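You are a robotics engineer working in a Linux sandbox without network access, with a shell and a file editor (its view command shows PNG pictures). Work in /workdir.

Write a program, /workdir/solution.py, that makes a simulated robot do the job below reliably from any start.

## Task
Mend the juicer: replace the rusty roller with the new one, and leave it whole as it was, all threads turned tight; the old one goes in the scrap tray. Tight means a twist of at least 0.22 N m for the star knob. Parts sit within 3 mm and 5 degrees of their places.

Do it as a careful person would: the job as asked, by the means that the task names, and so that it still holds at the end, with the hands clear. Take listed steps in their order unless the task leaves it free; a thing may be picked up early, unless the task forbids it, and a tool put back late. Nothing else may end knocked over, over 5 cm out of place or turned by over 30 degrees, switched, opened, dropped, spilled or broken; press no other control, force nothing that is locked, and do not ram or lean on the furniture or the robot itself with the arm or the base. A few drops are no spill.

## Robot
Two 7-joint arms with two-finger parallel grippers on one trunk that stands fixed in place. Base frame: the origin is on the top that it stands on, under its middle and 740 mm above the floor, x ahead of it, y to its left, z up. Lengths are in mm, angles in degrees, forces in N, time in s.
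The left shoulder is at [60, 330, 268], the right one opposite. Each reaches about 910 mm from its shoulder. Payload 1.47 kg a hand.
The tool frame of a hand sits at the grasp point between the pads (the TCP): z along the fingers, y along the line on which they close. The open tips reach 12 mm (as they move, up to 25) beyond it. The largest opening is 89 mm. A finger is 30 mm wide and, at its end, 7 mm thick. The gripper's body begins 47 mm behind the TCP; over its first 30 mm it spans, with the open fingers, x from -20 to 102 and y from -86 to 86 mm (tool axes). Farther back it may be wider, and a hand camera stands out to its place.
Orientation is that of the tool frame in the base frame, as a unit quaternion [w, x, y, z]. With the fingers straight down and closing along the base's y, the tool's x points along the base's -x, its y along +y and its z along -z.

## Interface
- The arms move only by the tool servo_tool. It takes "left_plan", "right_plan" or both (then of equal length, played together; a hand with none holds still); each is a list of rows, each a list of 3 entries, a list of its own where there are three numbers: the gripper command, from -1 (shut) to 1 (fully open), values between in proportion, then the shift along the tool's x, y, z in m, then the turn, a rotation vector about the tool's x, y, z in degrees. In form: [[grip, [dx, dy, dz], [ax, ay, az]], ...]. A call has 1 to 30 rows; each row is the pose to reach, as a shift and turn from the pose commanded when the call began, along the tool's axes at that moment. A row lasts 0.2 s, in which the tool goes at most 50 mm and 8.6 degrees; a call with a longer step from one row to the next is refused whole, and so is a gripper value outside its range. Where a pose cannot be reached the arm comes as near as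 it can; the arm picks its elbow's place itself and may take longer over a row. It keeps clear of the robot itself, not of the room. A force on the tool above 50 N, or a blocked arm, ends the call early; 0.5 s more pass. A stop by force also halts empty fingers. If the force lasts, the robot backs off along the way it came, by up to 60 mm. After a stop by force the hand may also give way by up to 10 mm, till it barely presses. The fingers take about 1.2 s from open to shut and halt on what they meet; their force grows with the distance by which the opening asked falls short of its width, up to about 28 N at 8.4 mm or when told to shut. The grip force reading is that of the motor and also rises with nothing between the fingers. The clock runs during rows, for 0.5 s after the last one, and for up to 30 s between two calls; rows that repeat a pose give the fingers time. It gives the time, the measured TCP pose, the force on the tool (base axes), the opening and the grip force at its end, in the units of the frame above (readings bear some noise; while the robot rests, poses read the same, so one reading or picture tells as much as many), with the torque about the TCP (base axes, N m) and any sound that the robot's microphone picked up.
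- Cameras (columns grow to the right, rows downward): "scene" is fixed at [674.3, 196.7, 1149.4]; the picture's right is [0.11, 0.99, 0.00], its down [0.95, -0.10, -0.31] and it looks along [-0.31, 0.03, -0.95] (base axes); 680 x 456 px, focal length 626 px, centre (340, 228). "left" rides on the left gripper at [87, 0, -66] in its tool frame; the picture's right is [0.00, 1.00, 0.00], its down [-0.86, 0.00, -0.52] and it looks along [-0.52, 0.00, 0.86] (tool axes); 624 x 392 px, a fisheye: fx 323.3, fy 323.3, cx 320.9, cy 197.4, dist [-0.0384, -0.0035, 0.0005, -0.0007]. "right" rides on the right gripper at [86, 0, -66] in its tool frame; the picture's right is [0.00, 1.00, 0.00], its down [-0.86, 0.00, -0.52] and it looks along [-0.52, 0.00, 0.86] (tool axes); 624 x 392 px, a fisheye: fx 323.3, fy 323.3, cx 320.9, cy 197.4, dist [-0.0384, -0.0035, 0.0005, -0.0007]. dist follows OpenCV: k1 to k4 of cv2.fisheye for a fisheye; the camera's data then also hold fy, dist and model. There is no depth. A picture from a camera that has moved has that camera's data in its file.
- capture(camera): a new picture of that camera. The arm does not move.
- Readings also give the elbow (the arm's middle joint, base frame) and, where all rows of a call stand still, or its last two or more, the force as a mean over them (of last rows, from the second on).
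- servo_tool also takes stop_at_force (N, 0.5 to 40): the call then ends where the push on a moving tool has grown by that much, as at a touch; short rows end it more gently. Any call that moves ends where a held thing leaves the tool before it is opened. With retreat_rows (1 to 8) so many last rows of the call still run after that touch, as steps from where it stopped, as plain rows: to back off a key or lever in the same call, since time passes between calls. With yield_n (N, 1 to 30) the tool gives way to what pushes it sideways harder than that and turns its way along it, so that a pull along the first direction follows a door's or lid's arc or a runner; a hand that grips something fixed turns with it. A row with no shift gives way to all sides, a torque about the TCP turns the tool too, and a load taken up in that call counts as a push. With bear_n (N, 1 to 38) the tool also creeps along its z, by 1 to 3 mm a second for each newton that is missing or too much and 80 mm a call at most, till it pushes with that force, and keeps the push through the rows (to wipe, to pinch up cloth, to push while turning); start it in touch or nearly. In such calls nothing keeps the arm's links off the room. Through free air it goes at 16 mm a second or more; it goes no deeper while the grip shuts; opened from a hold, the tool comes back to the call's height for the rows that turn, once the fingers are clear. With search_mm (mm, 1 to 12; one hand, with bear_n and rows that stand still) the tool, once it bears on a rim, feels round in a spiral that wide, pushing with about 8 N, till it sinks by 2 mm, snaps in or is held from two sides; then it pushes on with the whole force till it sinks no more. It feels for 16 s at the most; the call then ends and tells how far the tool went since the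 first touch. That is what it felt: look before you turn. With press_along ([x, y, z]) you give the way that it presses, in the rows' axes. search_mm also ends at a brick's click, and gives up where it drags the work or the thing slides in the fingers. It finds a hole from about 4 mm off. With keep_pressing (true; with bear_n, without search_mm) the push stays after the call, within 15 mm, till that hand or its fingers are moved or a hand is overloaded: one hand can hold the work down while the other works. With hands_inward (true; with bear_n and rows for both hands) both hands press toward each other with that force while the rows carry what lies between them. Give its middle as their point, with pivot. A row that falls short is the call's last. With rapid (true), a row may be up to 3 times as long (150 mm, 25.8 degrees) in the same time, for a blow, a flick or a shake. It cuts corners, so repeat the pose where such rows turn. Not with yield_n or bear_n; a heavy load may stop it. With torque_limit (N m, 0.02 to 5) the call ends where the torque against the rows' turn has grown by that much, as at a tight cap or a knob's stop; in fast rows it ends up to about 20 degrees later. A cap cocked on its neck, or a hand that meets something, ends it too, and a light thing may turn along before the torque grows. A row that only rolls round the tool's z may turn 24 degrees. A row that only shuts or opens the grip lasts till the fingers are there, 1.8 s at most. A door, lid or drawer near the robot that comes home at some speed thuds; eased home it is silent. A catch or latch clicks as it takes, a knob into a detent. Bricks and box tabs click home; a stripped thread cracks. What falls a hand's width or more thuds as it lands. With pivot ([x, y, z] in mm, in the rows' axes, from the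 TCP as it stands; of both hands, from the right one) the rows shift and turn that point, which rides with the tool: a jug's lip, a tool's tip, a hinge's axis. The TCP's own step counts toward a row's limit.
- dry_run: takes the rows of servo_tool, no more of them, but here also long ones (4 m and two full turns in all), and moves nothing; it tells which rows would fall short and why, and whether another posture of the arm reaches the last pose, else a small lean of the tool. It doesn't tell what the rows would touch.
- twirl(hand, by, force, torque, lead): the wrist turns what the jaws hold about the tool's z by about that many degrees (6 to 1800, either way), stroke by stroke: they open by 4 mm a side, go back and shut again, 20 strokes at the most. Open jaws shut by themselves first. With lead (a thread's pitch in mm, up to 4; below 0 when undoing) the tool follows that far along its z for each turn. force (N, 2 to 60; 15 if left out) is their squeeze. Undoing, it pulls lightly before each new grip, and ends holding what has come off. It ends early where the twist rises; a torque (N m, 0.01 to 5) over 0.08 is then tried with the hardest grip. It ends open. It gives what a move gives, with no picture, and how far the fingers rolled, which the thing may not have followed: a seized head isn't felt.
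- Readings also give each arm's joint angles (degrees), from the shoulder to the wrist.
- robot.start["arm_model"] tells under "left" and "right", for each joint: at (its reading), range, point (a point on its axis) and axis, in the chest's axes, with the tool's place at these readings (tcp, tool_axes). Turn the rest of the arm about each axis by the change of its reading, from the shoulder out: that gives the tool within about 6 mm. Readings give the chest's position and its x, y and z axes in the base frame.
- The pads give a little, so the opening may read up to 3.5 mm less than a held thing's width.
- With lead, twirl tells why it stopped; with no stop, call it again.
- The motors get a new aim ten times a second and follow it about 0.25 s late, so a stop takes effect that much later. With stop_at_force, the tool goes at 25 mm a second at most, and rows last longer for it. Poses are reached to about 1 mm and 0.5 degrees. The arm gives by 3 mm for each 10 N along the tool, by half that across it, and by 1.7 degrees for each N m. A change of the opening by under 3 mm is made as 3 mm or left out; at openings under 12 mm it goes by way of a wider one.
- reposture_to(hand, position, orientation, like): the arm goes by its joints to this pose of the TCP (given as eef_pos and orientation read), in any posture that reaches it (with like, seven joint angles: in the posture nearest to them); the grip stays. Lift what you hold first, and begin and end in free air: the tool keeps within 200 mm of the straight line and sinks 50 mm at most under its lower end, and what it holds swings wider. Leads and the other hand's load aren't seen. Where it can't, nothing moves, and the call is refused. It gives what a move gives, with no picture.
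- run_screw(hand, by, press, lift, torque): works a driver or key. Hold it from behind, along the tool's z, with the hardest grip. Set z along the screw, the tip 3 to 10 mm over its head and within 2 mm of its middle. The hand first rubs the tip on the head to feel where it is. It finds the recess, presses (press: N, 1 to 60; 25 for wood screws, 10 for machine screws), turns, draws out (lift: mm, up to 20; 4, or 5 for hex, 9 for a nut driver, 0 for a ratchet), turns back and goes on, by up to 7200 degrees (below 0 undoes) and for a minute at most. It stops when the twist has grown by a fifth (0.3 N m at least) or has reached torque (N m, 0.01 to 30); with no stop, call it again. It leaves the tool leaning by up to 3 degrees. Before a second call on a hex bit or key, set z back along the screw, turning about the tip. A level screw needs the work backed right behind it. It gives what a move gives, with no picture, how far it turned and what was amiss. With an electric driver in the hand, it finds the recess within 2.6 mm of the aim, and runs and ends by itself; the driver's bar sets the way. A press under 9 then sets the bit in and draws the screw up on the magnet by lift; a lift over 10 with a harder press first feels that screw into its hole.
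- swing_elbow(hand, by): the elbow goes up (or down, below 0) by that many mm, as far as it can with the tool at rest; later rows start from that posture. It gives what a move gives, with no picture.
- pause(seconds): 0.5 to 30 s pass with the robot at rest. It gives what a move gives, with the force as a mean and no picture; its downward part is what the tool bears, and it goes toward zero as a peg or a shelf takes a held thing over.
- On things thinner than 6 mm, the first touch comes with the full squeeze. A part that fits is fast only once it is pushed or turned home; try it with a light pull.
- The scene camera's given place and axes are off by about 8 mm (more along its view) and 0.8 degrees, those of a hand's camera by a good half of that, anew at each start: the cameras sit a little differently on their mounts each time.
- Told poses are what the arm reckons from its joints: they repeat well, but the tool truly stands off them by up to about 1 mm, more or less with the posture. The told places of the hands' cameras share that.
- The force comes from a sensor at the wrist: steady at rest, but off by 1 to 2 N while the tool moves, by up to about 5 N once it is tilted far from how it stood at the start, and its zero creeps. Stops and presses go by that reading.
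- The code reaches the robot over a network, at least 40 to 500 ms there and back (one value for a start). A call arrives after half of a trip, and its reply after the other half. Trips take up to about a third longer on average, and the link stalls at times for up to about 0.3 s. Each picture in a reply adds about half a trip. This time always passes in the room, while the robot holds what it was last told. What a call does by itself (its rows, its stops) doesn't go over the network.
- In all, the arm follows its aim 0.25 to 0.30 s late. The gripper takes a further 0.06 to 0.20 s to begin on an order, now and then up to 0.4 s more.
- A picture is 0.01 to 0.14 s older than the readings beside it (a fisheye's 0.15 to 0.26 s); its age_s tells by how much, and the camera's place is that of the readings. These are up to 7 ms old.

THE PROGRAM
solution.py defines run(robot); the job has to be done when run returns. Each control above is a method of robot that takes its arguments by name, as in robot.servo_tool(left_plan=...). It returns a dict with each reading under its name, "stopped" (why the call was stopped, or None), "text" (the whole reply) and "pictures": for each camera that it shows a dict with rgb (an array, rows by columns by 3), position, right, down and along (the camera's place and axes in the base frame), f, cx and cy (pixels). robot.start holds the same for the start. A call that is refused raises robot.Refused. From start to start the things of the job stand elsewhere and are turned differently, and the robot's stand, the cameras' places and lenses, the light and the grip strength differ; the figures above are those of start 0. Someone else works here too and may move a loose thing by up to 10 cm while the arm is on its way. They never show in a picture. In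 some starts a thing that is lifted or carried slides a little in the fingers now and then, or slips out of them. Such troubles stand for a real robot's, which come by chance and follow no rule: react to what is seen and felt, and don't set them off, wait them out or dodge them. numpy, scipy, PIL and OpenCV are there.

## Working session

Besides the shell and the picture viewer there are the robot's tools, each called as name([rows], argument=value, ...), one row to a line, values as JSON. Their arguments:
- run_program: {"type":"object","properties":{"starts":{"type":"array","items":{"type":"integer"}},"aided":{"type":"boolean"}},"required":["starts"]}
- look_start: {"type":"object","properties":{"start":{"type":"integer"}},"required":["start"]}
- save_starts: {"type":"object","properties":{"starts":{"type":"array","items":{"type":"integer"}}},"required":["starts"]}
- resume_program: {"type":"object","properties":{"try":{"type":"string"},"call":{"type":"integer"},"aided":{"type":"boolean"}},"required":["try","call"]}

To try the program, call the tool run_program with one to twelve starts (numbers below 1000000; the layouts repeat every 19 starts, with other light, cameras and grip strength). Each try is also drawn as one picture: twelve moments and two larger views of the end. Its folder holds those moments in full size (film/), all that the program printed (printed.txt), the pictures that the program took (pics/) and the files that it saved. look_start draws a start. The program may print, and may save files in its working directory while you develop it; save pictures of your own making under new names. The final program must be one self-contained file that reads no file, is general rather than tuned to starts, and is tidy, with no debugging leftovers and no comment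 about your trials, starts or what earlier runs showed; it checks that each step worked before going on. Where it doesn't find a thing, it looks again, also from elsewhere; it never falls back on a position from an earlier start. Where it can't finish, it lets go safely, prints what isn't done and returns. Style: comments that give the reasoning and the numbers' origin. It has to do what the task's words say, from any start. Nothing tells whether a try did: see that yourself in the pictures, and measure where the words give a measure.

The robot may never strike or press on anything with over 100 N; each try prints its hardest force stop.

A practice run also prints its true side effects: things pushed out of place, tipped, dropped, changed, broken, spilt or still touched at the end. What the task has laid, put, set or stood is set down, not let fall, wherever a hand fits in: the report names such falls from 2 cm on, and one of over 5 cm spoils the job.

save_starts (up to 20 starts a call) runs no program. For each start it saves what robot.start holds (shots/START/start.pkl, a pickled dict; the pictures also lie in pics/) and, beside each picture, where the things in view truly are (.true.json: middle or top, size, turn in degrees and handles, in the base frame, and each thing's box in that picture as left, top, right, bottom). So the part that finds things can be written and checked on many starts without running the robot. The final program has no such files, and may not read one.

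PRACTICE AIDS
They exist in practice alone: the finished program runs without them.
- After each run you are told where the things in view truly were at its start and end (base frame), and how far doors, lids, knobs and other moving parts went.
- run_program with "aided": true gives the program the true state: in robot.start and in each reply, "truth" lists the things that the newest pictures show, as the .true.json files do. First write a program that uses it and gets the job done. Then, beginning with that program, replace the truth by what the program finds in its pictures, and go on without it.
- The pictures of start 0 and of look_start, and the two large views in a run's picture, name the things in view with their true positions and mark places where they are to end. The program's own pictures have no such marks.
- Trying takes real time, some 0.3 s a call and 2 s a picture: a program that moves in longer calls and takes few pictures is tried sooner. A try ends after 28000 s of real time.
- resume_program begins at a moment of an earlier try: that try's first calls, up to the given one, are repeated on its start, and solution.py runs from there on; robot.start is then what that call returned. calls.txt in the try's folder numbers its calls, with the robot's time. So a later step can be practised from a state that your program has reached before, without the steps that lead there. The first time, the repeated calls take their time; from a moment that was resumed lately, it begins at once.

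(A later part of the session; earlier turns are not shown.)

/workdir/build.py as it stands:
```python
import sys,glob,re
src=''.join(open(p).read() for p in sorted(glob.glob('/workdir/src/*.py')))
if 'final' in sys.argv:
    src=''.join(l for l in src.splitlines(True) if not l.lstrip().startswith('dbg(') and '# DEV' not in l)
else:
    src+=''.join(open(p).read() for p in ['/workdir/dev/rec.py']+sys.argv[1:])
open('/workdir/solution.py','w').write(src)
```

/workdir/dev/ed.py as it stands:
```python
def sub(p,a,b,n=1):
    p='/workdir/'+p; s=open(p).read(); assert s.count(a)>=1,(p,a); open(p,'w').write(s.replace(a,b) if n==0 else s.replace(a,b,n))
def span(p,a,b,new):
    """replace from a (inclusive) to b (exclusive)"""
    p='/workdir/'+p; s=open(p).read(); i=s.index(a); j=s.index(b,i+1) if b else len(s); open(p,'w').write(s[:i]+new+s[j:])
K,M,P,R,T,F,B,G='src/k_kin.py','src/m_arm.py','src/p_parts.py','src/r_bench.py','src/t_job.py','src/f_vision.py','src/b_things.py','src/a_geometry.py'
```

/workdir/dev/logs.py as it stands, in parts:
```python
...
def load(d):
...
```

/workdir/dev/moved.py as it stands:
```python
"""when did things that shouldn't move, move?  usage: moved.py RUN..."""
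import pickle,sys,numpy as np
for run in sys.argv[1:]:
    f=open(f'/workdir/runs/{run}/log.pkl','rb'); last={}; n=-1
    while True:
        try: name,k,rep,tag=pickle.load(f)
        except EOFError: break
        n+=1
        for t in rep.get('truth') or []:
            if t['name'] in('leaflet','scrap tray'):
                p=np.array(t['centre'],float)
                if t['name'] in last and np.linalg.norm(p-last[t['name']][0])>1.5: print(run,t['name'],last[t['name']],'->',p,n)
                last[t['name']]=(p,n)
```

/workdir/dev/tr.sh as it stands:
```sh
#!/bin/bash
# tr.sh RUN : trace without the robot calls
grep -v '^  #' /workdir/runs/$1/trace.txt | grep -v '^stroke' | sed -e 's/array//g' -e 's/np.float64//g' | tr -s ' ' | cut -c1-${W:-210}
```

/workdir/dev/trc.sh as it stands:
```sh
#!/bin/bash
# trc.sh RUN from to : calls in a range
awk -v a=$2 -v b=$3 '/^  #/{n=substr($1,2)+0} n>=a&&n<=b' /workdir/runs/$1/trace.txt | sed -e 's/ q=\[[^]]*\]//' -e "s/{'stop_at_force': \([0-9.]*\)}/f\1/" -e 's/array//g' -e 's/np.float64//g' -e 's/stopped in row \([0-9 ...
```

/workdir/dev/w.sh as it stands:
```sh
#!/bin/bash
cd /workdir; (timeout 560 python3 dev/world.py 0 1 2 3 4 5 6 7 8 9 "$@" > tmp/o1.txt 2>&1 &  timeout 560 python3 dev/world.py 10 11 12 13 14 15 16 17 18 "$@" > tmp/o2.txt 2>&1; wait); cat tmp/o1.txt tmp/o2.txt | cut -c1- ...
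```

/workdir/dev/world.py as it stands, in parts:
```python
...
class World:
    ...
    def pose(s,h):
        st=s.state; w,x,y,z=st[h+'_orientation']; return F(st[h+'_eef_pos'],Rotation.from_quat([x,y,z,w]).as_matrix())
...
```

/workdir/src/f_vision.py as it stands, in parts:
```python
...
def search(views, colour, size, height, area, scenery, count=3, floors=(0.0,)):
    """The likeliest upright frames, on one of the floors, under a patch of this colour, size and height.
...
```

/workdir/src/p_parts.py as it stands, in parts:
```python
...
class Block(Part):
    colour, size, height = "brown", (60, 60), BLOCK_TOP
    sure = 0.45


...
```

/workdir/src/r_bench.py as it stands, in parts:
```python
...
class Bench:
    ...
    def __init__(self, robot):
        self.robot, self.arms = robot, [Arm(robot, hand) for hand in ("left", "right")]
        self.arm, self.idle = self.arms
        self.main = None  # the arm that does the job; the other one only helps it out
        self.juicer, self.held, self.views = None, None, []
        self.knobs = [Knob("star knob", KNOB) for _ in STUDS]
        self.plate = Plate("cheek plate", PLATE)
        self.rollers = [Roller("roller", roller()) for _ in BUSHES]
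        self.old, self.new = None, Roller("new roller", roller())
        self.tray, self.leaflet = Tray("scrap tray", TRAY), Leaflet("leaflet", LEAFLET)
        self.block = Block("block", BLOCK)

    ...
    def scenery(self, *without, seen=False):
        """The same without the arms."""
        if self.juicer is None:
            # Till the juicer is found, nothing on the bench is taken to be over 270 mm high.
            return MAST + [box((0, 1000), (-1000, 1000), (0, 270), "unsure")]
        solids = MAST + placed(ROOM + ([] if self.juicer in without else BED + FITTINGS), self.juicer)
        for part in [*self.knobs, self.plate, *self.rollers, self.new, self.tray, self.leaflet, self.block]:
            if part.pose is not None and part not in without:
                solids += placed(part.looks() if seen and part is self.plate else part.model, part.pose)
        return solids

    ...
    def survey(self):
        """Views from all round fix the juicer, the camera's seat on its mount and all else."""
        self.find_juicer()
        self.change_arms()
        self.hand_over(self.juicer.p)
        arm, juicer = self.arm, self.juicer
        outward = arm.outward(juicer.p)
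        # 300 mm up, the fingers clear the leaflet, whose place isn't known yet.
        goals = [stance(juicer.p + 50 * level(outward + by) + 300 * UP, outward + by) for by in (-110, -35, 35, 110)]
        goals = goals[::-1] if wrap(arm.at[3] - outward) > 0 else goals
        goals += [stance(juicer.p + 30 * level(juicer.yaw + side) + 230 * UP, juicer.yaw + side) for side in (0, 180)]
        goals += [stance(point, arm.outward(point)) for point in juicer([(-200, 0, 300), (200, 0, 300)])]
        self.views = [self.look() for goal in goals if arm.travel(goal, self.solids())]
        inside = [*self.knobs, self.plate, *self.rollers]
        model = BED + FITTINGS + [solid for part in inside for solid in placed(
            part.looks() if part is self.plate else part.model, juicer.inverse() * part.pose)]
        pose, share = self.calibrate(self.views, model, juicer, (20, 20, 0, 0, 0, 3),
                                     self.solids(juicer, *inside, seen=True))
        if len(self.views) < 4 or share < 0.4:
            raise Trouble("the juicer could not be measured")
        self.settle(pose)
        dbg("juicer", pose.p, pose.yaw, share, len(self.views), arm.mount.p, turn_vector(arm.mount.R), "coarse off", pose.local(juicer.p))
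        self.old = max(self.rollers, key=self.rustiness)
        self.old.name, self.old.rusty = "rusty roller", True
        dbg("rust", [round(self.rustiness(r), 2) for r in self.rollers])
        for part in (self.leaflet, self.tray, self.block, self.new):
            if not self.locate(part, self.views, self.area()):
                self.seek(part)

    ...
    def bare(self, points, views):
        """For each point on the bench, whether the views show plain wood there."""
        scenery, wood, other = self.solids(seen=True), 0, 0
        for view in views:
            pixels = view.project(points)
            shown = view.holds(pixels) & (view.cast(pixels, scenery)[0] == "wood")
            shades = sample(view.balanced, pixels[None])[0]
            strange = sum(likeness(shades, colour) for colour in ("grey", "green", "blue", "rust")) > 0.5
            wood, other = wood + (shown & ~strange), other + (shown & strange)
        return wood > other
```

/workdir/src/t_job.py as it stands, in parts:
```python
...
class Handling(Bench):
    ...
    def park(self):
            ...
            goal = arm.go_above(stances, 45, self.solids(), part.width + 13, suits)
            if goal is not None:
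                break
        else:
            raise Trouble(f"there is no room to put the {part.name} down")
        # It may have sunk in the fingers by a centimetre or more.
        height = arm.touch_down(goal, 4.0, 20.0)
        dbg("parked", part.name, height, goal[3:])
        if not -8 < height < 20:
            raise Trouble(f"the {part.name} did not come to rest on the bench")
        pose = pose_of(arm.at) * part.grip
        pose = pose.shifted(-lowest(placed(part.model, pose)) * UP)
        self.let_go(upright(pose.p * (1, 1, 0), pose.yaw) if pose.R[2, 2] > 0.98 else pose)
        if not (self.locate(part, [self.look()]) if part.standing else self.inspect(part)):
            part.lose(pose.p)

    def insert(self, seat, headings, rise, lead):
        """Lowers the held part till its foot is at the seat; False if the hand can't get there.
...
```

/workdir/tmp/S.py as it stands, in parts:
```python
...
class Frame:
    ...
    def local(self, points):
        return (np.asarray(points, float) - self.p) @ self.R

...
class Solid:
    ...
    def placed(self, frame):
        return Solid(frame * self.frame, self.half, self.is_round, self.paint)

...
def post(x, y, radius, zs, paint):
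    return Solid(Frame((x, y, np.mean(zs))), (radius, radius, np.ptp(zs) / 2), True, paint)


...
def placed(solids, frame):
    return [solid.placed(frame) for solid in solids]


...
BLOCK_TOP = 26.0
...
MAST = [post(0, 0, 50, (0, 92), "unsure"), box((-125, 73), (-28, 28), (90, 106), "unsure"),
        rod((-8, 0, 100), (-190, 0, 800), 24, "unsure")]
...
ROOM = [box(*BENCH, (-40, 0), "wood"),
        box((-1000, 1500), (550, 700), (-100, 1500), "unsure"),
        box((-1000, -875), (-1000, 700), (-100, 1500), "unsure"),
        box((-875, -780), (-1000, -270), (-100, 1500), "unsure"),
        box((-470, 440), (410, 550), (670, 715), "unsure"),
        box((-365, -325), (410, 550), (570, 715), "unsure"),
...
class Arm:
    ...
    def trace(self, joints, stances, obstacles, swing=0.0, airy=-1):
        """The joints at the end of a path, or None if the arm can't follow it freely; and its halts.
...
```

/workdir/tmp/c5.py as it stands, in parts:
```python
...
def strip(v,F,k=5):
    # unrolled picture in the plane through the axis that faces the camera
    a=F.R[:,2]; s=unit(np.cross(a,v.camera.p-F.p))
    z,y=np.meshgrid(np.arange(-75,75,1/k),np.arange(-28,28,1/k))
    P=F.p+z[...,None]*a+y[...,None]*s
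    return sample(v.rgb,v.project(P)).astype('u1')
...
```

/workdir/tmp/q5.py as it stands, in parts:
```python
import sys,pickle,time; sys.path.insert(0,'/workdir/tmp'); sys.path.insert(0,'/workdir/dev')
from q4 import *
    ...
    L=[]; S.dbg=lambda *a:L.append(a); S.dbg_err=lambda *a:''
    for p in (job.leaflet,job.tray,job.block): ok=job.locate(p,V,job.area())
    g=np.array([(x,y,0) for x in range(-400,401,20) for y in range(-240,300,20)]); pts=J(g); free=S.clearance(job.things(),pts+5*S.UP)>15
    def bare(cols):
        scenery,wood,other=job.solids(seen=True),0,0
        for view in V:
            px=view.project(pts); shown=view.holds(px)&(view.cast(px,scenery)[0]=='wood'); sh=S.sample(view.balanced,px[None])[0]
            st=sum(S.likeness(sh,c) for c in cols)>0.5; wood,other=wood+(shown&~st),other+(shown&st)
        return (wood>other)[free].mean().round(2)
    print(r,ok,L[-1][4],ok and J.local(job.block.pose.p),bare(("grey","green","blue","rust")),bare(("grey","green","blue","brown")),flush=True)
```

```bash
cd /workdir && python3 - <<'EOF'
import sys; sys.path.insert(0,'/workdir/dev')
from ed import *
sub(R,'''(self.leaflet, self.tray, self.block, self.new):''','''(self.leaflet, self.tray, self.new, self.block):''')
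sub(R,'''("grey", "green", "blue", "rust")''','''("grey", "green", "blue", "brown")''')
sub('tmp/q5.py',"(job.leaflet,job.tray,job.block)","(job.leaflet,job.tray,job.new,job.block)")
sub('tmp/q5.py',"print(r,ok,L[-1][4],","print(r,ok,L[-1][4],L[-2][4][:2],J.local(job.new.pose.p),")
sub('tmp/q5.py',''',bare(("grey","green","blue","rust")),bare(("grey","green","blue","brown"))''','')
EOF
(python3 tmp/q5.py 0 > tmp/o1.txt 2>&1 & python3 tmp/q5.py 1 > tmp/o2.txt 2>&1; wait); cat tmp/o1.txt tmp/o2.txt | sort | cut -c1-120 | awk '{s=$3; gsub(/[\[,]/,"",s); if (s<0.72) print}'; python3 - <<'EOF'
import sys; sys.path.insert(0,'/workdir/dev')
from world import *
for i in range(19):
    W=World(i); print(i,W.J.local(W.new.p),round(W.new.R[2,2],2),end=' | ')
EOF
```

```text
021_start12 True [0.66, 0.14, 0.12] [0.9, 0.76] [248.8 -97.9  62. ] [219.9  20.    0. ]
021_start13 True [0.51, 0.14, 0.14] [0.83, 0.72] [160.8  44.3  62. ] [220.3  20.    0. ]
021_start15 True [0.64, 0.16, 0.14] [0.84, 0.7] [ 45.2 108.8  62. ] [220.2  20.    0. ]
030_start21 True [0.54, 0.18, 0.09] [0.7, 0.69] [318.4  27.7  62. ] [220.7  20.1   0. ]
030_start226 True [0.64, 0.2, 0.15] [0.62, 0.57] [165.  -66.2  22. ] [220.   20.1   0. ]
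030_start31 True [0.71, 0.23, 0.15] [0.88, 0.75] [249.4 -97.9  62. ] [220.6  20.    0. ]
030_start36 True [0.68, 0.21, 0.15] [0.63, 0.6] [165.3 -66.8  22. ] [220.8  19.9   0. ]
031_start6 True [0.71, 0.22, 0.18] [0.78, 0.69] [ 234.1 -114.2   62. ] [220.3  19.7   0. ]
0 [292.7 -33.2  62. ] 1.0 | 1 [ 209.3 -154.8   62. ] 1.0 | 2 [318.9  26.9  62. ] 1.0 | 3 [-21.2 187.4  62. ] 1.0 | 4 [106.8 128.7  62. ] 1.0 | 5 [136.5  38.2  41. ] 0.6 | 6 [ 232.6 -113.1   62. ] 1.0 | 7 [216.4 136.5  22. ] 0.0 | 8 [222.7 138.6  22. ] 0.0 | 9 [314.7 -49.5  22. ] 0.0 | 10 [339.4 -65.7  62. ] 1.0 | 11 [ 148.5 -152.    62. ] 1.0 | 12 [248.2 -97.5  62. ] 1.0 | 13 [160.5  43.9  62. ] 1.0 | 14 [  -7.8 -135.7   62. ] 1.0 | 15 [ 45.3 108.2  62. ] 1.0 | 16 [ 16.3 101.9  62. ] 1.0 | 17 [165.5 -67.1  22. ] 0.0 | 18 [ -31.8 -121.6   62. ] 1.0 | 
```

```bash
cd /workdir && python3 - <<'EOF'
import sys; sys.path.insert(0,'/workdir/dev')
from ed import *
sub(P,'''"brown", (60, 60), BLOCK_TOP
    sure = 0.45''','''"brown", (60, 60), BLOCK_TOP
    sure = 0.4''')
sub(R,'''        self.juicer, self.held, self.views = None, None, []
''','''        self.juicer, self.held, self.views = None, None, []
        self.felt = []  # what was touched where bare bench was expected
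''')
sub(R,'''        solids = MAST + placed(ROOM''','''        solids = MAST + self.felt + placed(ROOM''')
sub(T,'''        if not -8 < height < 20:
''','''        if not -8 < height < 20:
            self.felt.append(post(*arm.pose.p[:2], 25, (0, np.clip(height, 1, 25)), "unsure"))
''')
EOF
dev/w.sh | cut -c1-120 | awk '$4!="ok" || NF>10'; python3 build.py
```

```text
(no output)
```

run_program(starts=[300,301,303,304,305,306,307,308,312,314,315,317], aided=true)

```text
start 300: the program ran to its end; ended at 1194 s after 556 calls; force stops 0; side effects: none; picture: runs/032_start300/film.png
truly, at the start (base frame, mm): roller middle [247.0, 281.0, 82.0], turned -135.0 degrees; roller middle [285.0, 146.0, 62.0], turned 71.0 degrees; roller middle [260.0, 235.0, 82.0], turned -135.0 degrees; green cheek plate middle [245.0, 250.0, 145.0], turned -135.0 degrees; star knob middle [300.0, 314.0, 145.0], turned -135.0 degrees; star knob middle [181.0, 195.0, 145.0], turned -135.0 degrees; rusty roller middle [214.0, 248.0, 82.0], turned -135.0 degrees; cane scrap top [438.0, 424.0, 4.0], turned -135.0 degrees; leaflet middle [442.0, 12.0, 133.0], turned -146.0 degrees; scrap tray middle [438.0, 424.0, 18.0], turned -135.0 degrees
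truly, at the end (base frame, mm): roller middle [247.0, 281.0, 82.0], turned -135.0 degrees; roller middle [214.0, 247.0, 82.0], turned 125.0 degrees; roller middle [259.0, 236.0, 82.0], turned -135.0 degrees; green cheek plate middle [245.0, 250.0, 145.0], turned -135.0 degrees; star knob middle [300.0, 314.0, 145.0], turned 92.0 degrees; star knob middle [181.0, 195.0, 145.0], turned 77.0 degrees; rusty roller middle [431.0, 422.0, 26.0], turned -45.0 degrees; cane scrap top [439.0, 425.0, 4.0], turned -135.0 degrees; scrap tray middle [439.0, 425.0, 18.0], turned -135.0 degrees; leaflet middle [442.0, 12.0, 133.0], turned -146.0 degrees
The juicer is mended, and the rusty roller is in the scrap tray.

start 301: the program ran to its end; ended at 985 s after 442 calls; force stops 0; side effects: none; picture: runs/032_start301/film.png
truly, at the start (base frame, mm): roller middle [247.0, 281.0, 82.0], turned -135.0 degrees; roller middle [301.0, 171.0, 62.0], turned -180.0 degrees; roller middle [260.0, 235.0, 82.0], turned -135.0 degrees; green cheek plate middle [245.0, 250.0, 145.0], turned -135.0 degrees; star knob middle [300.0, 314.0, 145.0], turned -135.0 degrees; star knob middle [181.0, 195.0, 145.0], turned -135.0 degrees; rusty roller middle [214.0, 248.0, 82.0], turned -135.0 degrees; cane scrap top [438.0, 424.0, 4.0], turned -135.0 degrees; leaflet middle [566.0, 112.0, 133.0], turned -130.0 degrees; scrap tray middle [438.0, 424.0, 18.0], turned -135.0 degrees
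truly, at the end (base frame, mm): roller middle [247.0, 281.0, 82.0], turned -135.0 degrees; roller middle [214.0, 247.0, 82.0], turned -131.0 degrees; roller middle [260.0, 235.0, 82.0], turned -135.0 degrees; green cheek plate middle [245.0, 250.0, 145.0], turned -135.0 degrees; star knob middle [300.0, 314.0, 145.0], turned 87.0 degrees; star knob middle [181.0, 195.0, 145.0], turned 74.0 degrees; rusty roller middle [436.0, 426.0, 26.0], turned 135.0 degrees; cane scrap top [438.0, 424.0, 4.0], turned -135.0 degrees; scrap tray middle [438.0, 424.0, 18.0], turned -135.0 degrees; leaflet middle [566.0, 112.0, 133.0], turned -130.0 degrees
The juicer is mended, and the rusty roller is in the scrap tray.

start 303: the program ran to its end; ended at 1004 s after 496 calls; force stops 0; side effects: none; picture: runs/032_start303/film.png
truly, at the start (base frame, mm): roller middle [247.0, 281.0, 82.0], turned -135.0 degrees; roller middle [177.0, 363.0, 62.0], turned 72.0 degrees; roller middle [259.0, 235.0, 82.0], turned -135.0 degrees; green cheek plate middle [245.0, 250.0, 145.0], turned -135.0 degrees; star knob middle [300.0, 314.0, 145.0], turned -135.0 degrees; star knob middle [181.0, 195.0, 145.0], turned -135.0 degrees; rusty roller middle [214.0, 248.0, 82.0], turned -135.0 degrees; cane scrap top [438.0, 424.0, 4.0], turned -135.0 degrees; leaflet middle [464.0, 58.0, 133.0], turned -134.0 degrees; scrap tray middle [438.0, 424.0, 18.0], turned -135.0 degrees
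truly, at the end (base frame, mm): roller middle [247.0, 281.0, 82.0], turned -135.0 degrees; roller middle [214.0, 247.0, 82.0], turned 72.0 degrees; roller middle [259.0, 236.0, 82.0], turned -135.0 degrees; green cheek plate middle [245.0, 250.0, 145.0], turned -135.0 degrees; star knob middle [300.0, 314.0, 145.0], turned 90.0 degrees; star knob middle [181.0, 195.0, 145.0], turned 71.0 degrees; rusty roller middle [435.0, 425.0, 26.0], turned -45.0 degrees; cane scrap top [439.0, 425.0, 4.0], turned -135.0 degrees; scrap tray middle [439.0, 425.0, 18.0], turned -135.0 degrees; leaflet middle [464.0, 58.0, 133.0], turned -134.0 degrees
The juicer is mended, and the rusty roller is in the scrap tray.

start 304: the program ran to its end; ended at 929 s after 506 calls; force stops 0; side effects: none; picture: runs/032_start304/film.png
truly, at the start (base frame, mm): roller middle [354.0, 250.0, 82.0], turned 45.0 degrees; roller middle [591.0, 459.0, 62.0], turned 37.0 degrees; roller middle [341.0, 295.0, 82.0], turned 45.0 degrees; green cheek plate middle [356.0, 280.0, 145.0], turned 45.0 degrees; star knob middle [301.0, 216.0, 145.0], turned 45.0 degrees; star knob middle [420.0, 335.0, 145.0], turned 45.0 degrees; rusty roller middle [387.0, 283.0, 82.0], turned 45.0 degrees; cane scrap top [163.0, 106.0, 4.0], turned 45.0 degrees; leaflet middle [232.0, 577.0, 133.0], turned 35.0 degrees
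truly, at the end (base frame, mm): roller middle [353.0, 250.0, 82.0], turned 45.0 degrees; roller middle [387.0, 283.0, 82.0], turned 38.0 degrees; roller middle [341.0, 295.0, 82.0], turned 45.0 degrees; green cheek plate middle [356.0, 280.0, 145.0], turned 45.0 degrees; star knob middle [301.0, 216.0, 145.0], turned 48.0 degrees; star knob middle [420.0, 335.0, 145.0], turned -123.0 degrees; rusty roller middle [154.0, 101.0, 26.0], turned 135.0 degrees; cane scrap top [163.0, 106.0, 4.0], turned 45.0 degrees; scrap tray middle [163.0, 106.0, 18.0], turned 45.0 degrees
The juicer is mended, and the rusty roller is in the scrap tray.

start 305: the program ran to its end; ended at 1456 s after 800 calls; force stops 1, the hardest at 50 N; side effects: none; picture: runs/032_start305/film.png
truly, at the start (base frame, mm): roller middle [247.0, 281.0, 82.0], turned -135.0 degrees; roller middle [259.0, 235.0, 82.0], turned -135.0 degrees; green cheek plate middle [245.0, 250.0, 145.0], turned -135.0 degrees; star knob middle [300.0, 314.0, 145.0], turned -135.0 degrees; star knob middle [181.0, 195.0, 145.0], turned -135.0 degrees; rusty roller middle [214.0, 248.0, 82.0], turned -135.0 degrees; cane scrap top [438.0, 424.0, 4.0], turned -135.0 degrees; leaflet middle [492.0, 93.0, 133.0], turned -140.0 degrees; scrap tray middle [438.0, 424.0, 18.0], turned -135.0 degrees
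truly, at the end (base frame, mm): roller middle [247.0, 281.0, 82.0], turned -135.0 degrees; roller middle [214.0, 248.0, 82.0], turned 49.0 degrees; roller middle [259.0, 236.0, 82.0], turned -135.0 degrees; green cheek plate middle [245.0, 251.0, 145.0], turned -135.0 degrees; star knob middle [300.0, 314.0, 145.0], turned 87.0 degrees; star knob middle [181.0, 195.0, 145.0], turned -74.0 degrees; rusty roller middle [433.0, 425.0, 26.0], turned 135.0 degrees; cane scrap top [438.0, 424.0, 4.0], turned -135.0 degrees; scrap tray middle [438.0, 424.0, 18.0], turned -135.0 degrees; leaflet middle [492.0, 93.0, 133.0], turned -140.0 degrees
The juicer is mended, and the rusty roller is in the scrap tray.

start 306: the program ran to its end; ended at 999 s after 447 calls; force stops 0; side effects: none; picture: runs/032_start306/film.png
truly, at the start (base frame, mm): roller middle [318.0, 281.0, 82.0], turned -135.0 degrees; roller middle [105.0, 10.0, 62.0], turned 22.0 degrees; roller middle [330.0, 236.0, 82.0], turned -135.0 degrees; green cheek plate middle [316.0, 250.0, 145.0], turned -135.0 degrees; star knob middle [370.0, 314.0, 145.0], turned -135.0 degrees; star knob middle [252.0, 195.0, 145.0], turned -135.0 degrees; rusty roller middle [285.0, 248.0, 82.0], turned -135.0 degrees; cane scrap top [509.0, 424.0, 4.0], turned -135.0 degrees; leaflet middle [540.0, 47.0, 133.0], turned -132.0 degrees; scrap tray middle [509.0, 424.0, 18.0], turned -135.0 degrees
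truly, at the end (base frame, mm): roller middle [318.0, 281.0, 82.0], turned -135.0 degrees; roller middle [285.0, 248.0, 82.0], turned -167.0 degrees; roller middle [330.0, 236.0, 82.0], turned -135.0 degrees; green cheek plate middle [316.0, 250.0, 145.0], turned -135.0 degrees; star knob middle [370.0, 314.0, 145.0], turned 67.0 degrees; star knob middle [252.0, 195.0, 145.0], turned 60.0 degrees; rusty roller middle [508.0, 428.0, 26.0], turned 135.0 degrees; cane scrap top [509.0, 424.0, 4.0], turned -135.0 degrees; scrap tray middle [509.0, 424.0, 18.0], turned -135.0 degrees; leaflet middle [540.0, 47.0, 133.0], turned -132.0 degrees
The juicer is mended, and the rusty roller is in the scrap tray.

start 307: the program ran to its end; ended at 1012 s after 464 calls; force stops 0; side effects: none; picture: runs/032_start307/film.png
truly, at the start (base frame, mm): roller middle [318.0, 285.0, 82.0], turned 45.0 degrees; roller middle [178.0, 429.0, 62.0], turned -94.0 degrees; roller middle [306.0, 330.0, 82.0], turned 45.0 degrees; green cheek plate middle [321.0, 316.0, 145.0], turned 45.0 degrees; star knob middle [266.0, 252.0, 145.0], turned 45.0 degrees; star knob middle [385.0, 371.0, 145.0], turned 45.0 degrees; rusty roller middle [352.0, 318.0, 82.0], turned 45.0 degrees; cane scrap top [127.0, 141.0, 4.0], turned 45.0 degrees
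truly, at the end (base frame, mm): roller middle [318.0, 285.0, 82.0], turned 45.0 degrees; roller middle [351.0, 318.0, 82.0], turned 60.0 degrees; roller middle [306.0, 330.0, 82.0], turned 45.0 degrees; green cheek plate middle [321.0, 316.0, 145.0], turned 45.0 degrees; star knob middle [266.0, 252.0, 145.0], turned -109.0 degrees; star knob middle [385.0, 371.0, 145.0], turned -107.0 degrees; rusty roller middle [125.0, 140.0, 26.0], turned 135.0 degrees; cane scrap top [127.0, 141.0, 4.0], turned 45.0 degrees; scrap tray middle [127.0, 141.0, 18.0], turned 45.0 degrees
The juicer is mended, and the rusty roller is in the scrap tray.

start 308: the program ran to its end; ended at 856 s after 449 calls; force stops 0; side effects: none; picture: runs/032_start308/film.png
truly, at the start (base frame, mm): roller middle [285.0, -318.0, 82.0], turned -45.0 degrees; roller middle [478.0, -310.0, 62.0], turned -65.0 degrees; roller middle [330.0, -306.0, 82.0], turned -45.0 degrees; green cheek plate middle [316.0, -321.0, 145.0], turned -45.0 degrees; star knob middle [252.0, -266.0, 145.0], turned -45.0 degrees; star knob middle [370.0, -385.0, 145.0], turned -45.0 degrees; rusty roller middle [318.0, -352.0, 82.0], turned -45.0 degrees; cane scrap top [141.0, -127.0, 4.0], turned -45.0 degrees; leaflet middle [625.0, -125.0, 133.0], turned -54.0 degrees
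truly, at the end (base frame, mm): roller middle [284.0, -318.0, 82.0], turned -45.0 degrees; roller middle [318.0, -352.0, 82.0], turned -143.0 degrees; roller middle [330.0, -306.0, 82.0], turned -45.0 degrees; green cheek plate middle [316.0, -321.0, 145.0], turned -45.0 degrees; star knob middle [252.0, -266.0, 145.0], turned 174.0 degrees; star knob middle [370.0, -385.0, 145.0], turned 160.0 degrees; rusty roller middle [137.0, -124.0, 26.0], turned 45.0 degrees; cane scrap top [142.0, -127.0, 4.0], turned -45.0 degrees; scrap tray middle [142.0, -127.0, 18.0], turned -45.0 degrees
The juicer is mended, and the rusty roller is in the scrap tray.

start 312: the program ran to its end; ended at 1089 s after 488 calls; force stops 0; side effects: none; picture: runs/032_start312/film.png
truly, at the start (base frame, mm): roller middle [285.0, -318.0, 82.0], turned -45.0 degrees; roller middle [567.0, -385.0, 22.0], turned 135.0 degrees; roller middle [330.0, -306.0, 82.0], turned -45.0 degrees; green cheek plate middle [316.0, -321.0, 145.0], turned -45.0 degrees; star knob middle [252.0, -266.0, 145.0], turned -45.0 degrees; star knob middle [370.0, -385.0, 145.0], turned -45.0 degrees; rusty roller middle [318.0, -352.0, 82.0], turned -45.0 degrees; cane scrap top [141.0, -127.0, 4.0], turned -45.0 degrees; leaflet middle [532.0, -162.0, 133.0], turned -28.0 degrees
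truly, at the end (base frame, mm): roller middle [285.0, -318.0, 82.0], turned -45.0 degrees; roller middle [318.0, -351.0, 82.0], turned 26.0 degrees; roller middle [330.0, -306.0, 82.0], turned -45.0 degrees; green cheek plate middle [316.0, -321.0, 145.0], turned -45.0 degrees; star knob middle [252.0, -266.0, 145.0], turned 177.0 degrees; star knob middle [370.0, -385.0, 145.0], turned 64.0 degrees; rusty roller middle [136.0, -121.0, 26.0], turned 45.0 degrees; cane scrap top [142.0, -127.0, 4.0], turned -45.0 degrees; scrap tray middle [142.0, -127.0, 18.0], turned -45.0 degrees; leaflet middle [532.0, -162.0, 133.0], turned -28.0 degrees
The juicer is mended, and the rusty roller is in the scrap tray.

start 314: the program ran to its end; ended at 893 s after 466 calls; force stops 0; side effects: none; picture: runs/032_start314/film.png
truly, at the start (base frame, mm): roller middle [285.0, -318.0, 82.0], turned -45.0 degrees; roller middle [505.0, -612.0, 62.0], turned 166.0 degrees; roller middle [330.0, -306.0, 82.0], turned -45.0 degrees; green cheek plate middle [316.0, -321.0, 145.0], turned -45.0 degrees; star knob middle [252.0, -266.0, 145.0], turned -45.0 degrees; star knob middle [370.0, -385.0, 145.0], turned -45.0 degrees; rusty roller middle [318.0, -352.0, 82.0], turned -45.0 degrees; cane scrap top [141.0, -127.0, 4.0], turned -45.0 degrees; leaflet middle [492.0, -91.0, 133.0], turned -41.0 degrees; scrap tray middle [141.0, -127.0, 18.0], turned -45.0 degrees
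truly, at the end (base frame, mm): roller middle [285.0, -318.0, 82.0], turned -45.0 degrees; roller middle [319.0, -351.0, 82.0], turned 123.0 degrees; roller middle [330.0, -306.0, 82.0], turned -45.0 degrees; green cheek plate middle [316.0, -321.0, 145.0], turned -45.0 degrees; star knob middle [252.0, -266.0, 145.0], turned 158.0 degrees; star knob middle [370.0, -385.0, 145.0], turned 159.0 degrees; rusty roller middle [137.0, -124.0, 26.0], turned 44.0 degrees; cane scrap top [142.0, -128.0, 4.0], turned -45.0 degrees; scrap tray middle [142.0, -128.0, 18.0], turned -45.0 degrees; leaflet middle [492.0, -91.0, 133.0], turned -41.0 degrees
The juicer is mended, and the rusty roller is in the scrap tray.

start 315: the program ran to its end; ended at 924 s after 474 calls; force stops 0; side effects: none; picture: runs/032_start315/film.png
truly, at the start (base frame, mm): roller middle [285.0, -318.0, 82.0], turned -45.0 degrees; roller middle [309.0, -538.0, 62.0], turned -86.0 degrees; roller middle [330.0, -306.0, 82.0], turned -45.0 degrees; green cheek plate middle [316.0, -321.0, 145.0], turned -45.0 degrees; star knob middle [252.0, -266.0, 145.0], turned -45.0 degrees; star knob middle [370.0, -385.0, 145.0], turned -45.0 degrees; rusty roller middle [318.0, -352.0, 82.0], turned -45.0 degrees; cane scrap top [141.0, -127.0, 4.0], turned -45.0 degrees; leaflet middle [424.0, -68.0, 133.0], turned -62.0 degrees; scrap tray middle [141.0, -127.0, 18.0], turned -45.0 degrees
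truly, at the end (base frame, mm): roller middle [285.0, -318.0, 82.0], turned -45.0 degrees; roller middle [318.0, -351.0, 82.0], turned -122.0 degrees; roller middle [330.0, -306.0, 82.0], turned -45.0 degrees; green cheek plate middle [316.0, -321.0, 145.0], turned -45.0 degrees; star knob middle [252.0, -266.0, 145.0], turned 175.0 degrees; star knob middle [370.0, -385.0, 145.0], turned 165.0 degrees; rusty roller middle [136.0, -122.0, 26.0], turned 45.0 degrees; cane scrap top [142.0, -127.0, 4.0], turned -45.0 degrees; scrap tray middle [142.0, -127.0, 18.0], turned -45.0 degrees; leaflet middle [424.0, -68.0, 133.0], turned -62.0 degrees
The juicer is mended, and the rusty roller is in the scrap tray.

start 317: the program ran to its end; ended at 1118 s after 473 calls; force stops 0; side effects: none; picture: runs/032_start317/film.png
truly, at the start (base frame, mm): roller middle [318.0, 281.0, 82.0], turned -135.0 degrees; roller middle [229.0, 110.0, 62.0], turned -74.0 degrees; roller middle [330.0, 236.0, 82.0], turned -135.0 degrees; green cheek plate middle [316.0, 250.0, 145.0], turned -135.0 degrees; star knob middle [370.0, 314.0, 145.0], turned -135.0 degrees; star knob middle [252.0, 195.0, 145.0], turned -135.0 degrees; rusty roller middle [285.0, 248.0, 82.0], turned -135.0 degrees; cane scrap top [509.0, 424.0, 4.0], turned -135.0 degrees; leaflet middle [464.0, 4.0, 133.0], turned -150.0 degrees; scrap tray middle [509.0, 424.0, 18.0], turned -135.0 degrees
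truly, at the end (base frame, mm): roller middle [318.0, 281.0, 82.0], turned -135.0 degrees; roller middle [284.0, 248.0, 82.0], turned -7.0 degrees; roller middle [330.0, 236.0, 82.0], turned -135.0 degrees; green cheek plate middle [316.0, 250.0, 145.0], turned -135.0 degrees; star knob middle [370.0, 314.0, 145.0], turned 79.0 degrees; star knob middle [252.0, 195.0, 145.0], turned -86.0 degrees; rusty roller middle [509.0, 431.0, 26.0], turned 135.0 degrees; cane scrap top [509.0, 424.0, 4.0], turned -135.0 degrees; scrap tray middle [509.0, 424.0, 18.0], turned -135.0 degrees
The juicer is mended, and the rusty roller is in the scrap tray.
```

```bash
cd /workdir; grep "TROUBLE" runs/032_start*/trace.txt | sed -e 's/runs.032_start//' -e 's/.trace.txt:TROUBLE//' | cut -c1-170; python3 dev/moved.py $(ls runs | grep ^032_); grep -n "STOP.*50 N\|STOP.*force" runs/032_start305/trace.txt | grep -v "stop_at_force" | cut -c1-300
```

```text
300 the tray's floor was not felt ['scrap', 'lay_in_tray']
300 the tray's floor was not felt ['scrap', 'lay_in_tray']
304 the thing slipped out of the fingers ['lift_plate', 'take', 'pick_up', 'lift', 'feel', 'play', 'call']
305 the thing slipped out of the fingers ['<lambda>', 'take_off', 'gather', 'stand_up', 'park', 'go_above', 'travel', 'move', 'play', 'call']
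305 the cheek plate did not go into its place ['refit_plate', 'insert']
305 a star knob did not stay on its stud ['<lambda>', 'screw_on']
315 the cheek plate can't be brought to its place ['refit_plate']
317 the star knob did not go into its place ['<lambda>', 'screw_on', 'put_on', 'insert']
566:  #522  t=967.1 screw_on/put_on/let_go/grip l n=1  p=[180.6 194.7 170.7] h=-48.4 ti=-0.1 F=[-0.45 -2.65 -3.78] T=[-0.15  0.01  0.01] op=46.1 gf=0.7 q=[ 49 -66  -1 171  -1  74   1] STOP stopped in row 1 (left hand): the force on th
```

```bash
cd /workdir && dev/tr.sh 032_start305 | grep -v "^on\|^true" | sed -e 's/^locate //' -e 's/\[ /[/g' -e 's/ \]/]/g' -e 's/ ,/,/g' -e 's/\([0-9]\.[0-9][0-9]\)[0-9]*/\1/g' | awk '/TROUBLE/{c=7} {b[NR]=$0} /TROUBLE/{for(i=NR-3;i<NR;i++) if(!(i in p)){print b[i]; p[i]=1}} c>0{if(!(NR in p)){print; p[NR]=1}; c--}' | cut -c1-190
```

```text
star knob 1 1 [0.86] (([84.19, 0.11, 131.]), ([0., 0., 1.]), -1.7) 0.3 err [-0.4 -0.2 -0.] star k tilt 0
grip star knob [-0.47 -0.06 30.] [0. 0. -1.]
 held err [0.18 0.09 -0.1] tilt 0 slant -0.0
TROUBLE the thing slipped out of the fingers ['<lambda>', 'take_off', 'gather', 'stand_up', 'park', 'go_above', 'travel', 'move', 'play', 'call']
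star knob 2 45 [0.81, 0.8, 0.8, 0.74, 0.65] (([68.93, 134.73, 16.59]), ([-0.93, -0.36, 0.03]), -70.5) None err [-0.7 -0.6 0.] star k tilt 90
star knob 3 45 [0.68, 0.67, 0.67, 0.67, 0.65] (([68.69, 134.29, 16.6]), ([-0.94, -0.34, 0.03]), -71.5) 0.5 err [-0.5 -0.3 0.] star k tilt 90
star knob 1 2 [0.58, 0.31] (([69.55, 134.99, 16.56]), ([-0.94, -0.35, 0.03]), -70.7) 1.1 err [-0.7 -1.3 -0.] star k tilt 90
star knob 1 2 [0.47, 0.27] (([69.57, 134.96, 16.56]), ([-0.95, -0.32, 0.03]), -70.9) 0.0 err [-0.4 -1.5 0.] star k tilt 90
grip star knob [-18.98 0.02 8.55] [0.92 -0. 0.39]
 held err [1.37 0.01 0.65] tilt 90 slant -113.0
 held err [0.73 -0.29 0.06] tilt 0 slant -0.1
depth 4.09 [0.06 0.25 4.09]
searched 3.39 [-0.34 1.15 3.39]
TROUBLE the cheek plate did not go into its place ['refit_plate', 'insert']
in hand cheek plate [0. 0. -5.37] 0.5 | [-0.23 -0.39 -3.05] [-0.56 0.49 -0.05] 0.92
 held err [0.41 0.1 0.41] tilt 1 slant -0.6
in hand cheek plate [0. 0. -0.19] 0.89 | [0.35 0.13 -0.14] [-0.17 -0.21 0.] 0.92
 held err [1.34 -0.67 0.24] tilt 0 slant -0.6
depth 0.38 [0.33 0.12 0.39]
cheek plate 1 1 [0.85] (([-0.27, -0.13, 123.]), ([0., 0., 1.]), -0.1) 0.8 err [-0.3 -0.8 -0.] green tilt 0
star knob 1 1 [0.24] (([81.72, -1.33, 137.]), ([0., 0., 1.]), 122.3) 2.9 err [-63.6 -53.4 6.] green tilt 0
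star knob 2 7 [0.85, 0.8, 0.12, 0.0, 0.0] (([166.03, -172.98, 0.]), ([0., 0., 1.]), 29.3) None err [4.3 -4.8 -1.] star k tilt 58
star knob 3 44 [0.72, 0.41, 0.4, 0.39, 0.35] (([166.47, -191.31, 6.47]), ([-0.06, 0.83, 0.55]), 165.6) 19.4 err [-0.2 0.1 -0.8] star k tilt 58
TROUBLE a star knob did not stay on its stud ['<lambda>', 'screw_on']
star knob 1 1 [0.53] (([166.41, -190.83, 6.47]), ([-0.06, 0.83, 0.55]), 165.6) 0.5 err [0.2 -0.1 -0.8] star k tilt 58
star knob 1 1 [0.55] (([166.3, -191.5, 6.47]), ([-0.08, 0.83, 0.55]), 167.1) 0.7 err [0. 0.6 -0.8] star k tilt 58
grip star knob [-5.4 16.55 30.78] [-0.1 -0.8 -0.59]
 held err [-0.03 -4.42 -2.12] tilt 64 slant 9.6
parked star knob 0.28 [17.76 0.]
star knob 2 45 [0.77, 0.77, 0.77, 0.75, 0.36] (([264.42, 193.52, 8.27]), ([-0.48, -0.7, 0.53]), -75.2) 3.4 err [-0.9 0.3 0.7] star k tilt 58
```

```bash
cd /workdir && W=260 dev/trc.sh 032_start305 505 530 | grep -v reposture; python3 - <<'EOF'
import sys; sys.path.insert(0,'/workdir/dev')
import logs
L=logs.load('032_start305')
print(L[522][2]['text'][:900])
EOF
python3 dev/logs.py 032_start305 4 0.6 510-530
```

```text
 #506 capture {'camera': 'left'} take/reach_for/descend/look
locate star knob 1 2 [0.56, 0.56] (([258.73, 178.27, 0. ]), ([0., 0., 1.]), -174.2) 0.8 err [-1.5 0.5 0. ] star k tilt 0
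 #507 t=944.4 take/reach_for/descend/feel l n=8 f5.0 p=[183.5 -54.5 57.2] h=-72.2 ti=0.1 F=[0.69 0.72 0.05] T=[-0.11 0.15 0.01] op=47.6 gf=0.1
 #508 capture {'camera': 'left'} take/reach_for/descend/look
locate star knob 1 2 [0.56, 0.54] (([259.23, 178.66, 0. ]), ([0., 0., 1.]), 128.9) 0.6 err [-1.6 -0.2 0. ] star k tilt 0
 #509 t=947.1 take/reach_for/descend/feel l n=8 f5.0 p=[183.2 -55. 29.7] h=-72.2 ti=-0.1 F=[ 0.7 1.04 -0.03] T=[-0.17 0.11 0.01] op=47.6 gf=0.1
 #510 t=948.6 put_on/take/pick_up/grip l n=1 p=[183.2 -55.1 29.8] h=-72.2 ti=0.1 F=[0.75 1.23 0.21] T=[-0.18 0.14 0.02] op=33.6 gf=28.0
grip star knob [ 0.1 -0.03 29.8 ] [ 0. 0. -1.]
 held err [ 0.96 -0.5 0. ] tilt 0 slant -0.1
 #511 t=951.3 take/pick_up/lift/feel l n=10 f18.0 p=[183.5 -55.7 70.1] h=-72.2 ti=0.0 F=[ 0.58 0.64 -0.23] T=[-0.09 0.08 0. ] op=33.6 gf=27.7
 #514 t=958.2 insert/go_above/travel/move l n=20 p=[107. 157.7 183.2] h=-48.5 ti=-0.3 F=[ 0.8 0.7 -0.2] T=[-0.1 0.13 0. ] op=33.6 gf=28.0
 #515 t=960.5 insert/go_above/travel/move l n=8 p=[180.8 194.8 196.7] h=-48.0 ti=0.1 F=[ 0.5 1. -0.2] T=[-0.17 0.09 0.01] op=33.6 gf=27.9
 #517 capture {'camera': 'left'} put_on/insert/check_grip/look
in hand star knob [0. 0. 0.41] 0.66 | [-0.81 -0.33 -0.69] [-0.05 -0.24 -0.11] 0.84
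 held err [0.59 0.44 0.31] tilt 0 slant -0.1
 #518 t=962.8 screw_on/put_on/insert/feel l n=6 f5.0 p=[180.5 194.5 180.1] h=-48.5 ti=-0.0 F=[ 0.81 0.91 -0.46] T=[-0.15 0.11 0.02] op=33.6 gf=28.0
 #519 capture {'camera': 'left'} put_on/insert/check_grip/look
in hand star knob [0. 0. 0.35] 0.63 | [-0.46 -0.36 -0.56] [-0.05 -0.68 -0.12] 0.9
 held err [ 1.02 -0.37 -0.85] tilt 0 slant 0.6
 #520 t=964.4 screw_on/put_on/insert/feel l n=3 f5.0 p=[180.5 194.5 176.1] h=-48.5 ti=-0.4 F=[ 0.66 0.72 -0.22] T=[-0.12 0.07 0.02] op=33.6 gf=27.9
 #521 t=966.2 put_on/insert/touch_down/feel l n=9 f7.0 p=[180.8 194.9 170.4] h=-48.5 ti=-0.4 F=[0.5 1.6 0.5] T=[-0.15 0.17 0.02] op=33.6 gf=28.2 STOP 5: the force on th
depth 3.4530334475611255 [-0.42 0.18 3.45]
 #522 t=967.1 screw_on/put_on/let_go/grip l n=1 p=[180.6 194.7 170.7] h=-48.4 ti=-0.1 F=[-0.45 -2.65 -3.78] T=[-0.15 0.01 0.01] op=46.1 gf=0.7 STOP 1: the force on th
 #523 t=970.3 put_on/let_go/lift/feel l n=13 f18.0 p=[180.7 194.2 225.8] h=-48.4 ti=-0.4 F=[0.47 0.84 0.39] T=[-0.15 0.07 0.02] op=46.7 gf=0.1
 #525 t=972.0 reach_for/go_above/travel/move l n=4 p=[180.9 194.1 222.1] h=-48.4 ti=-0.4 F=[0.6 0.9 0. ] T=[-0.14 0.1 0. ] op=46.7 gf=0.0
 #527 capture {'camera': 'left'} screw_on/reach_for/descend/look
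locate star knob 1 1 [0.24] (([ 81.72, -1.33, 137. ]), ([0., 0., 1.]), 122.3) 2.9 err [-63.6 -53.4 6. ] green tilt 0
 #528 t=973.6 screw_on/reach_for/feel l n=3 f15.0 p=[181. 194. 222.2] h=-48.4 ti=-0.4 F=[ 0.51 0.94 -0.04] T=[-0.15 0.1 0. ] op=46.7 gf=0.0
 #530 t=976.7 seek/look_down_on/travel/move l n=11 p=[200.4 144.7 300. ] h=-98.2 ti=-0.1 F=[0.8 0.7 0.6] T=[-0.12 0.13 0. ] op=46.7 gf=0.0
t: 967.1
left_eef_pos: [180.6, 194.7, 170.7]
left_orientation: [0.002, 0.912, -0.41, -0.002]
left_ft_force: [0.0, 0.9, 0.1]
left_mean force: [-0.45, -2.65, -3.78]
left_wrist_torque: [-0.15, 0.01, 0.01]
left_opening: 46.1
left_grasp_force: 0.7
left_joint angles: [49.3, -65.5, -1.4, 171.4, -0.9, 74.1, 0.6]
left_elbow: [-99.1, 516.0, 436.9]
right_eef_pos: [201.7, -188.7, 330.0]
right_orientation: [0.0, 0.992, 0.129, 0.001]
right_ft_force: [-0.3, 0.2, 1.5]
right_mean force: [-0.23, 0.23, 1.47]
right_wrist_torque: [-0.03, -0.05, 0.0]
right_opening: 0.0
right_grasp_force: 20.0
right_joint angles: [32.8, -56.3, 6.5, 141.8, 5.4, 94.3, 22.0]
right_elbow: [-124.2, -441.1, 474.0]
left joints allow a turn about the tool's z of: [160.0, -160.0]
chest position: [0.1, -0.1, 267.8]
chest axes: [[1.0, 0.0, 0.0], [0.0, 1.0, -0.0001], [0.0, 0.0001, 1.0]]
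stops so far: 1, the hardest at 50 N
stopped in row 
```

View /workdir/tmp/a.png

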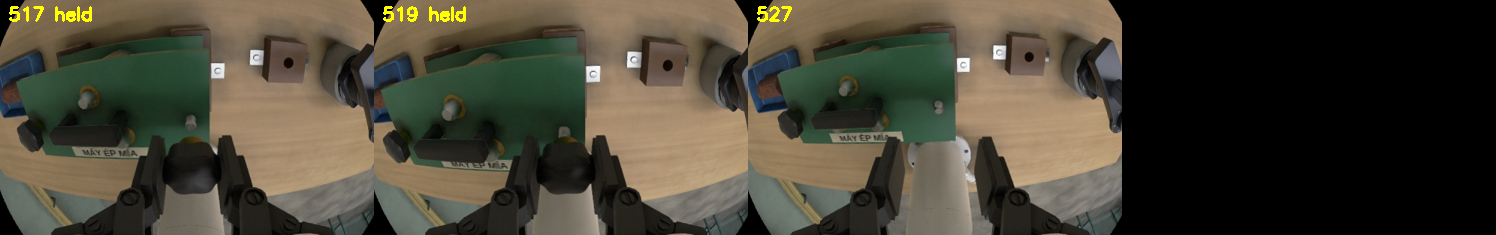

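```bash
cd /workdir && cat > tmp/s10.py <<'EOF'
import re,glob,collections,numpy as np
D=collections.defaultdict(list)
for f in sorted(glob.glob('runs/0[23][0-9]_start*/trace.txt')):
    L=[l for l in open(f) if not l.startswith('  #') or 'touch_down' in l]; name=None
    for i,l in enumerate(L):
        m=re.match(r'in hand (\w+ \w+)',l)
        if m: name=m[1]
        if l.startswith('   held err'): err=l.split('err')[1].split('tilt')[0].strip()
        if l.startswith('depth'):
            d=float(l.split()[1]); nxt=L[i+1:i+6]; s=[float(x.split()[1]) for x in nxt if x.startswith('searched')]
            tr=[x[8:45] for x in nxt if x.startswith('TROUBLE')]; F=re.search(r'F=\[(.*?)\]',L[i-1]); 
            D[name].append((round(d,1),s and round(s[0],1),err,F and F[1],tr,f.split('/')[1]))
for k,v in D.items():
    v.sort(key=lambda x:x[0]); print(k,len(v),np.percentile([x[0] for x in v],[0,10,50,80,90]).round(1))
    for x in v[-9:]:
        if x[0]>1.9: print('   ',*x)
EOF
python3 tmp/s10.py | cut -c1-170
```

```text
new roller 54 [-1.  -0.1  1.1  1.5  1.8]
    2.2 [] [-1.72  0.44  2.4 ] -0.6 -1.5 -4.1 ['the thing slipped out of the fingers '] 020_start8
    2.2 [] [-1.39 -0.51  2.36] -0.9  0.8 -5.1 [] 024_start23
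    2.2 [] [-1.62 -0.4   2.37]  1.4 -0.8 -5.1 [] 032_start312
    16.9 3.6 [ 0.45 -0.77 -1.78] -0.6  1.6 -5.  [] 030_start43
cheek plate 40 [-0.7 -0.2  0.2  0.5  0.8]
    4.1 3.4 [ 0.73 -0.29  0.06] -0.3  0.9 -2.7 ['the cheek plate did not go into its p'] 032_start305
star knob 78 [0.6 1.  1.9 3.5 3.8]
    3.8 [] [ 1.21  0.23 -0.79] -1.3 -0.3  0.4 [] 030_start26
    3.8 [] [1.04 0.16 0.42] -0.9  0.3  0.  [] 032_start306
    3.9 [] [ 1.01  0.12 -0.11]  0.9  0.5 -0.1 [] 030_start28
    4.4 [] [ 0.29 -0.34  0.02]  0.2  0.1 -0.3 [] 030_start36
    4.5 4.3 [-1.53 -0.09  2.8 ]  2.3 -2.  -0.1 [] 032_start317
    4.7 4.6 [-1.8  -0.26  3.69]  2.7 -1.8  0.1 ['the star knob did not go into its pla'] 032_start317
    4.9 1.6 [ 0.38 -0.25  0.1 ] -0.8 -1.2  0.2 [] 020_start8
    5.0 1.9 [0.68 0.45 0.26]  0.3 -0.2  0.2 [] 032_start304
    12.9 7.9 [-4.9   0.07  7.56] -0.6  0.2 -0.3 ['the star knob did not go into its pla'] 030_start242
rusty roller 2 [2.2 2.2 2.4 2.4 2.5]
    2.2 [] [ 1.42 -0.61 -1.66]  0.4 -0.1 -3.2 [] 024_start33
    2.5 [] [-0.62  0.    1.1 ]  0.1  0.1 -2.7 [] 032_start300
```

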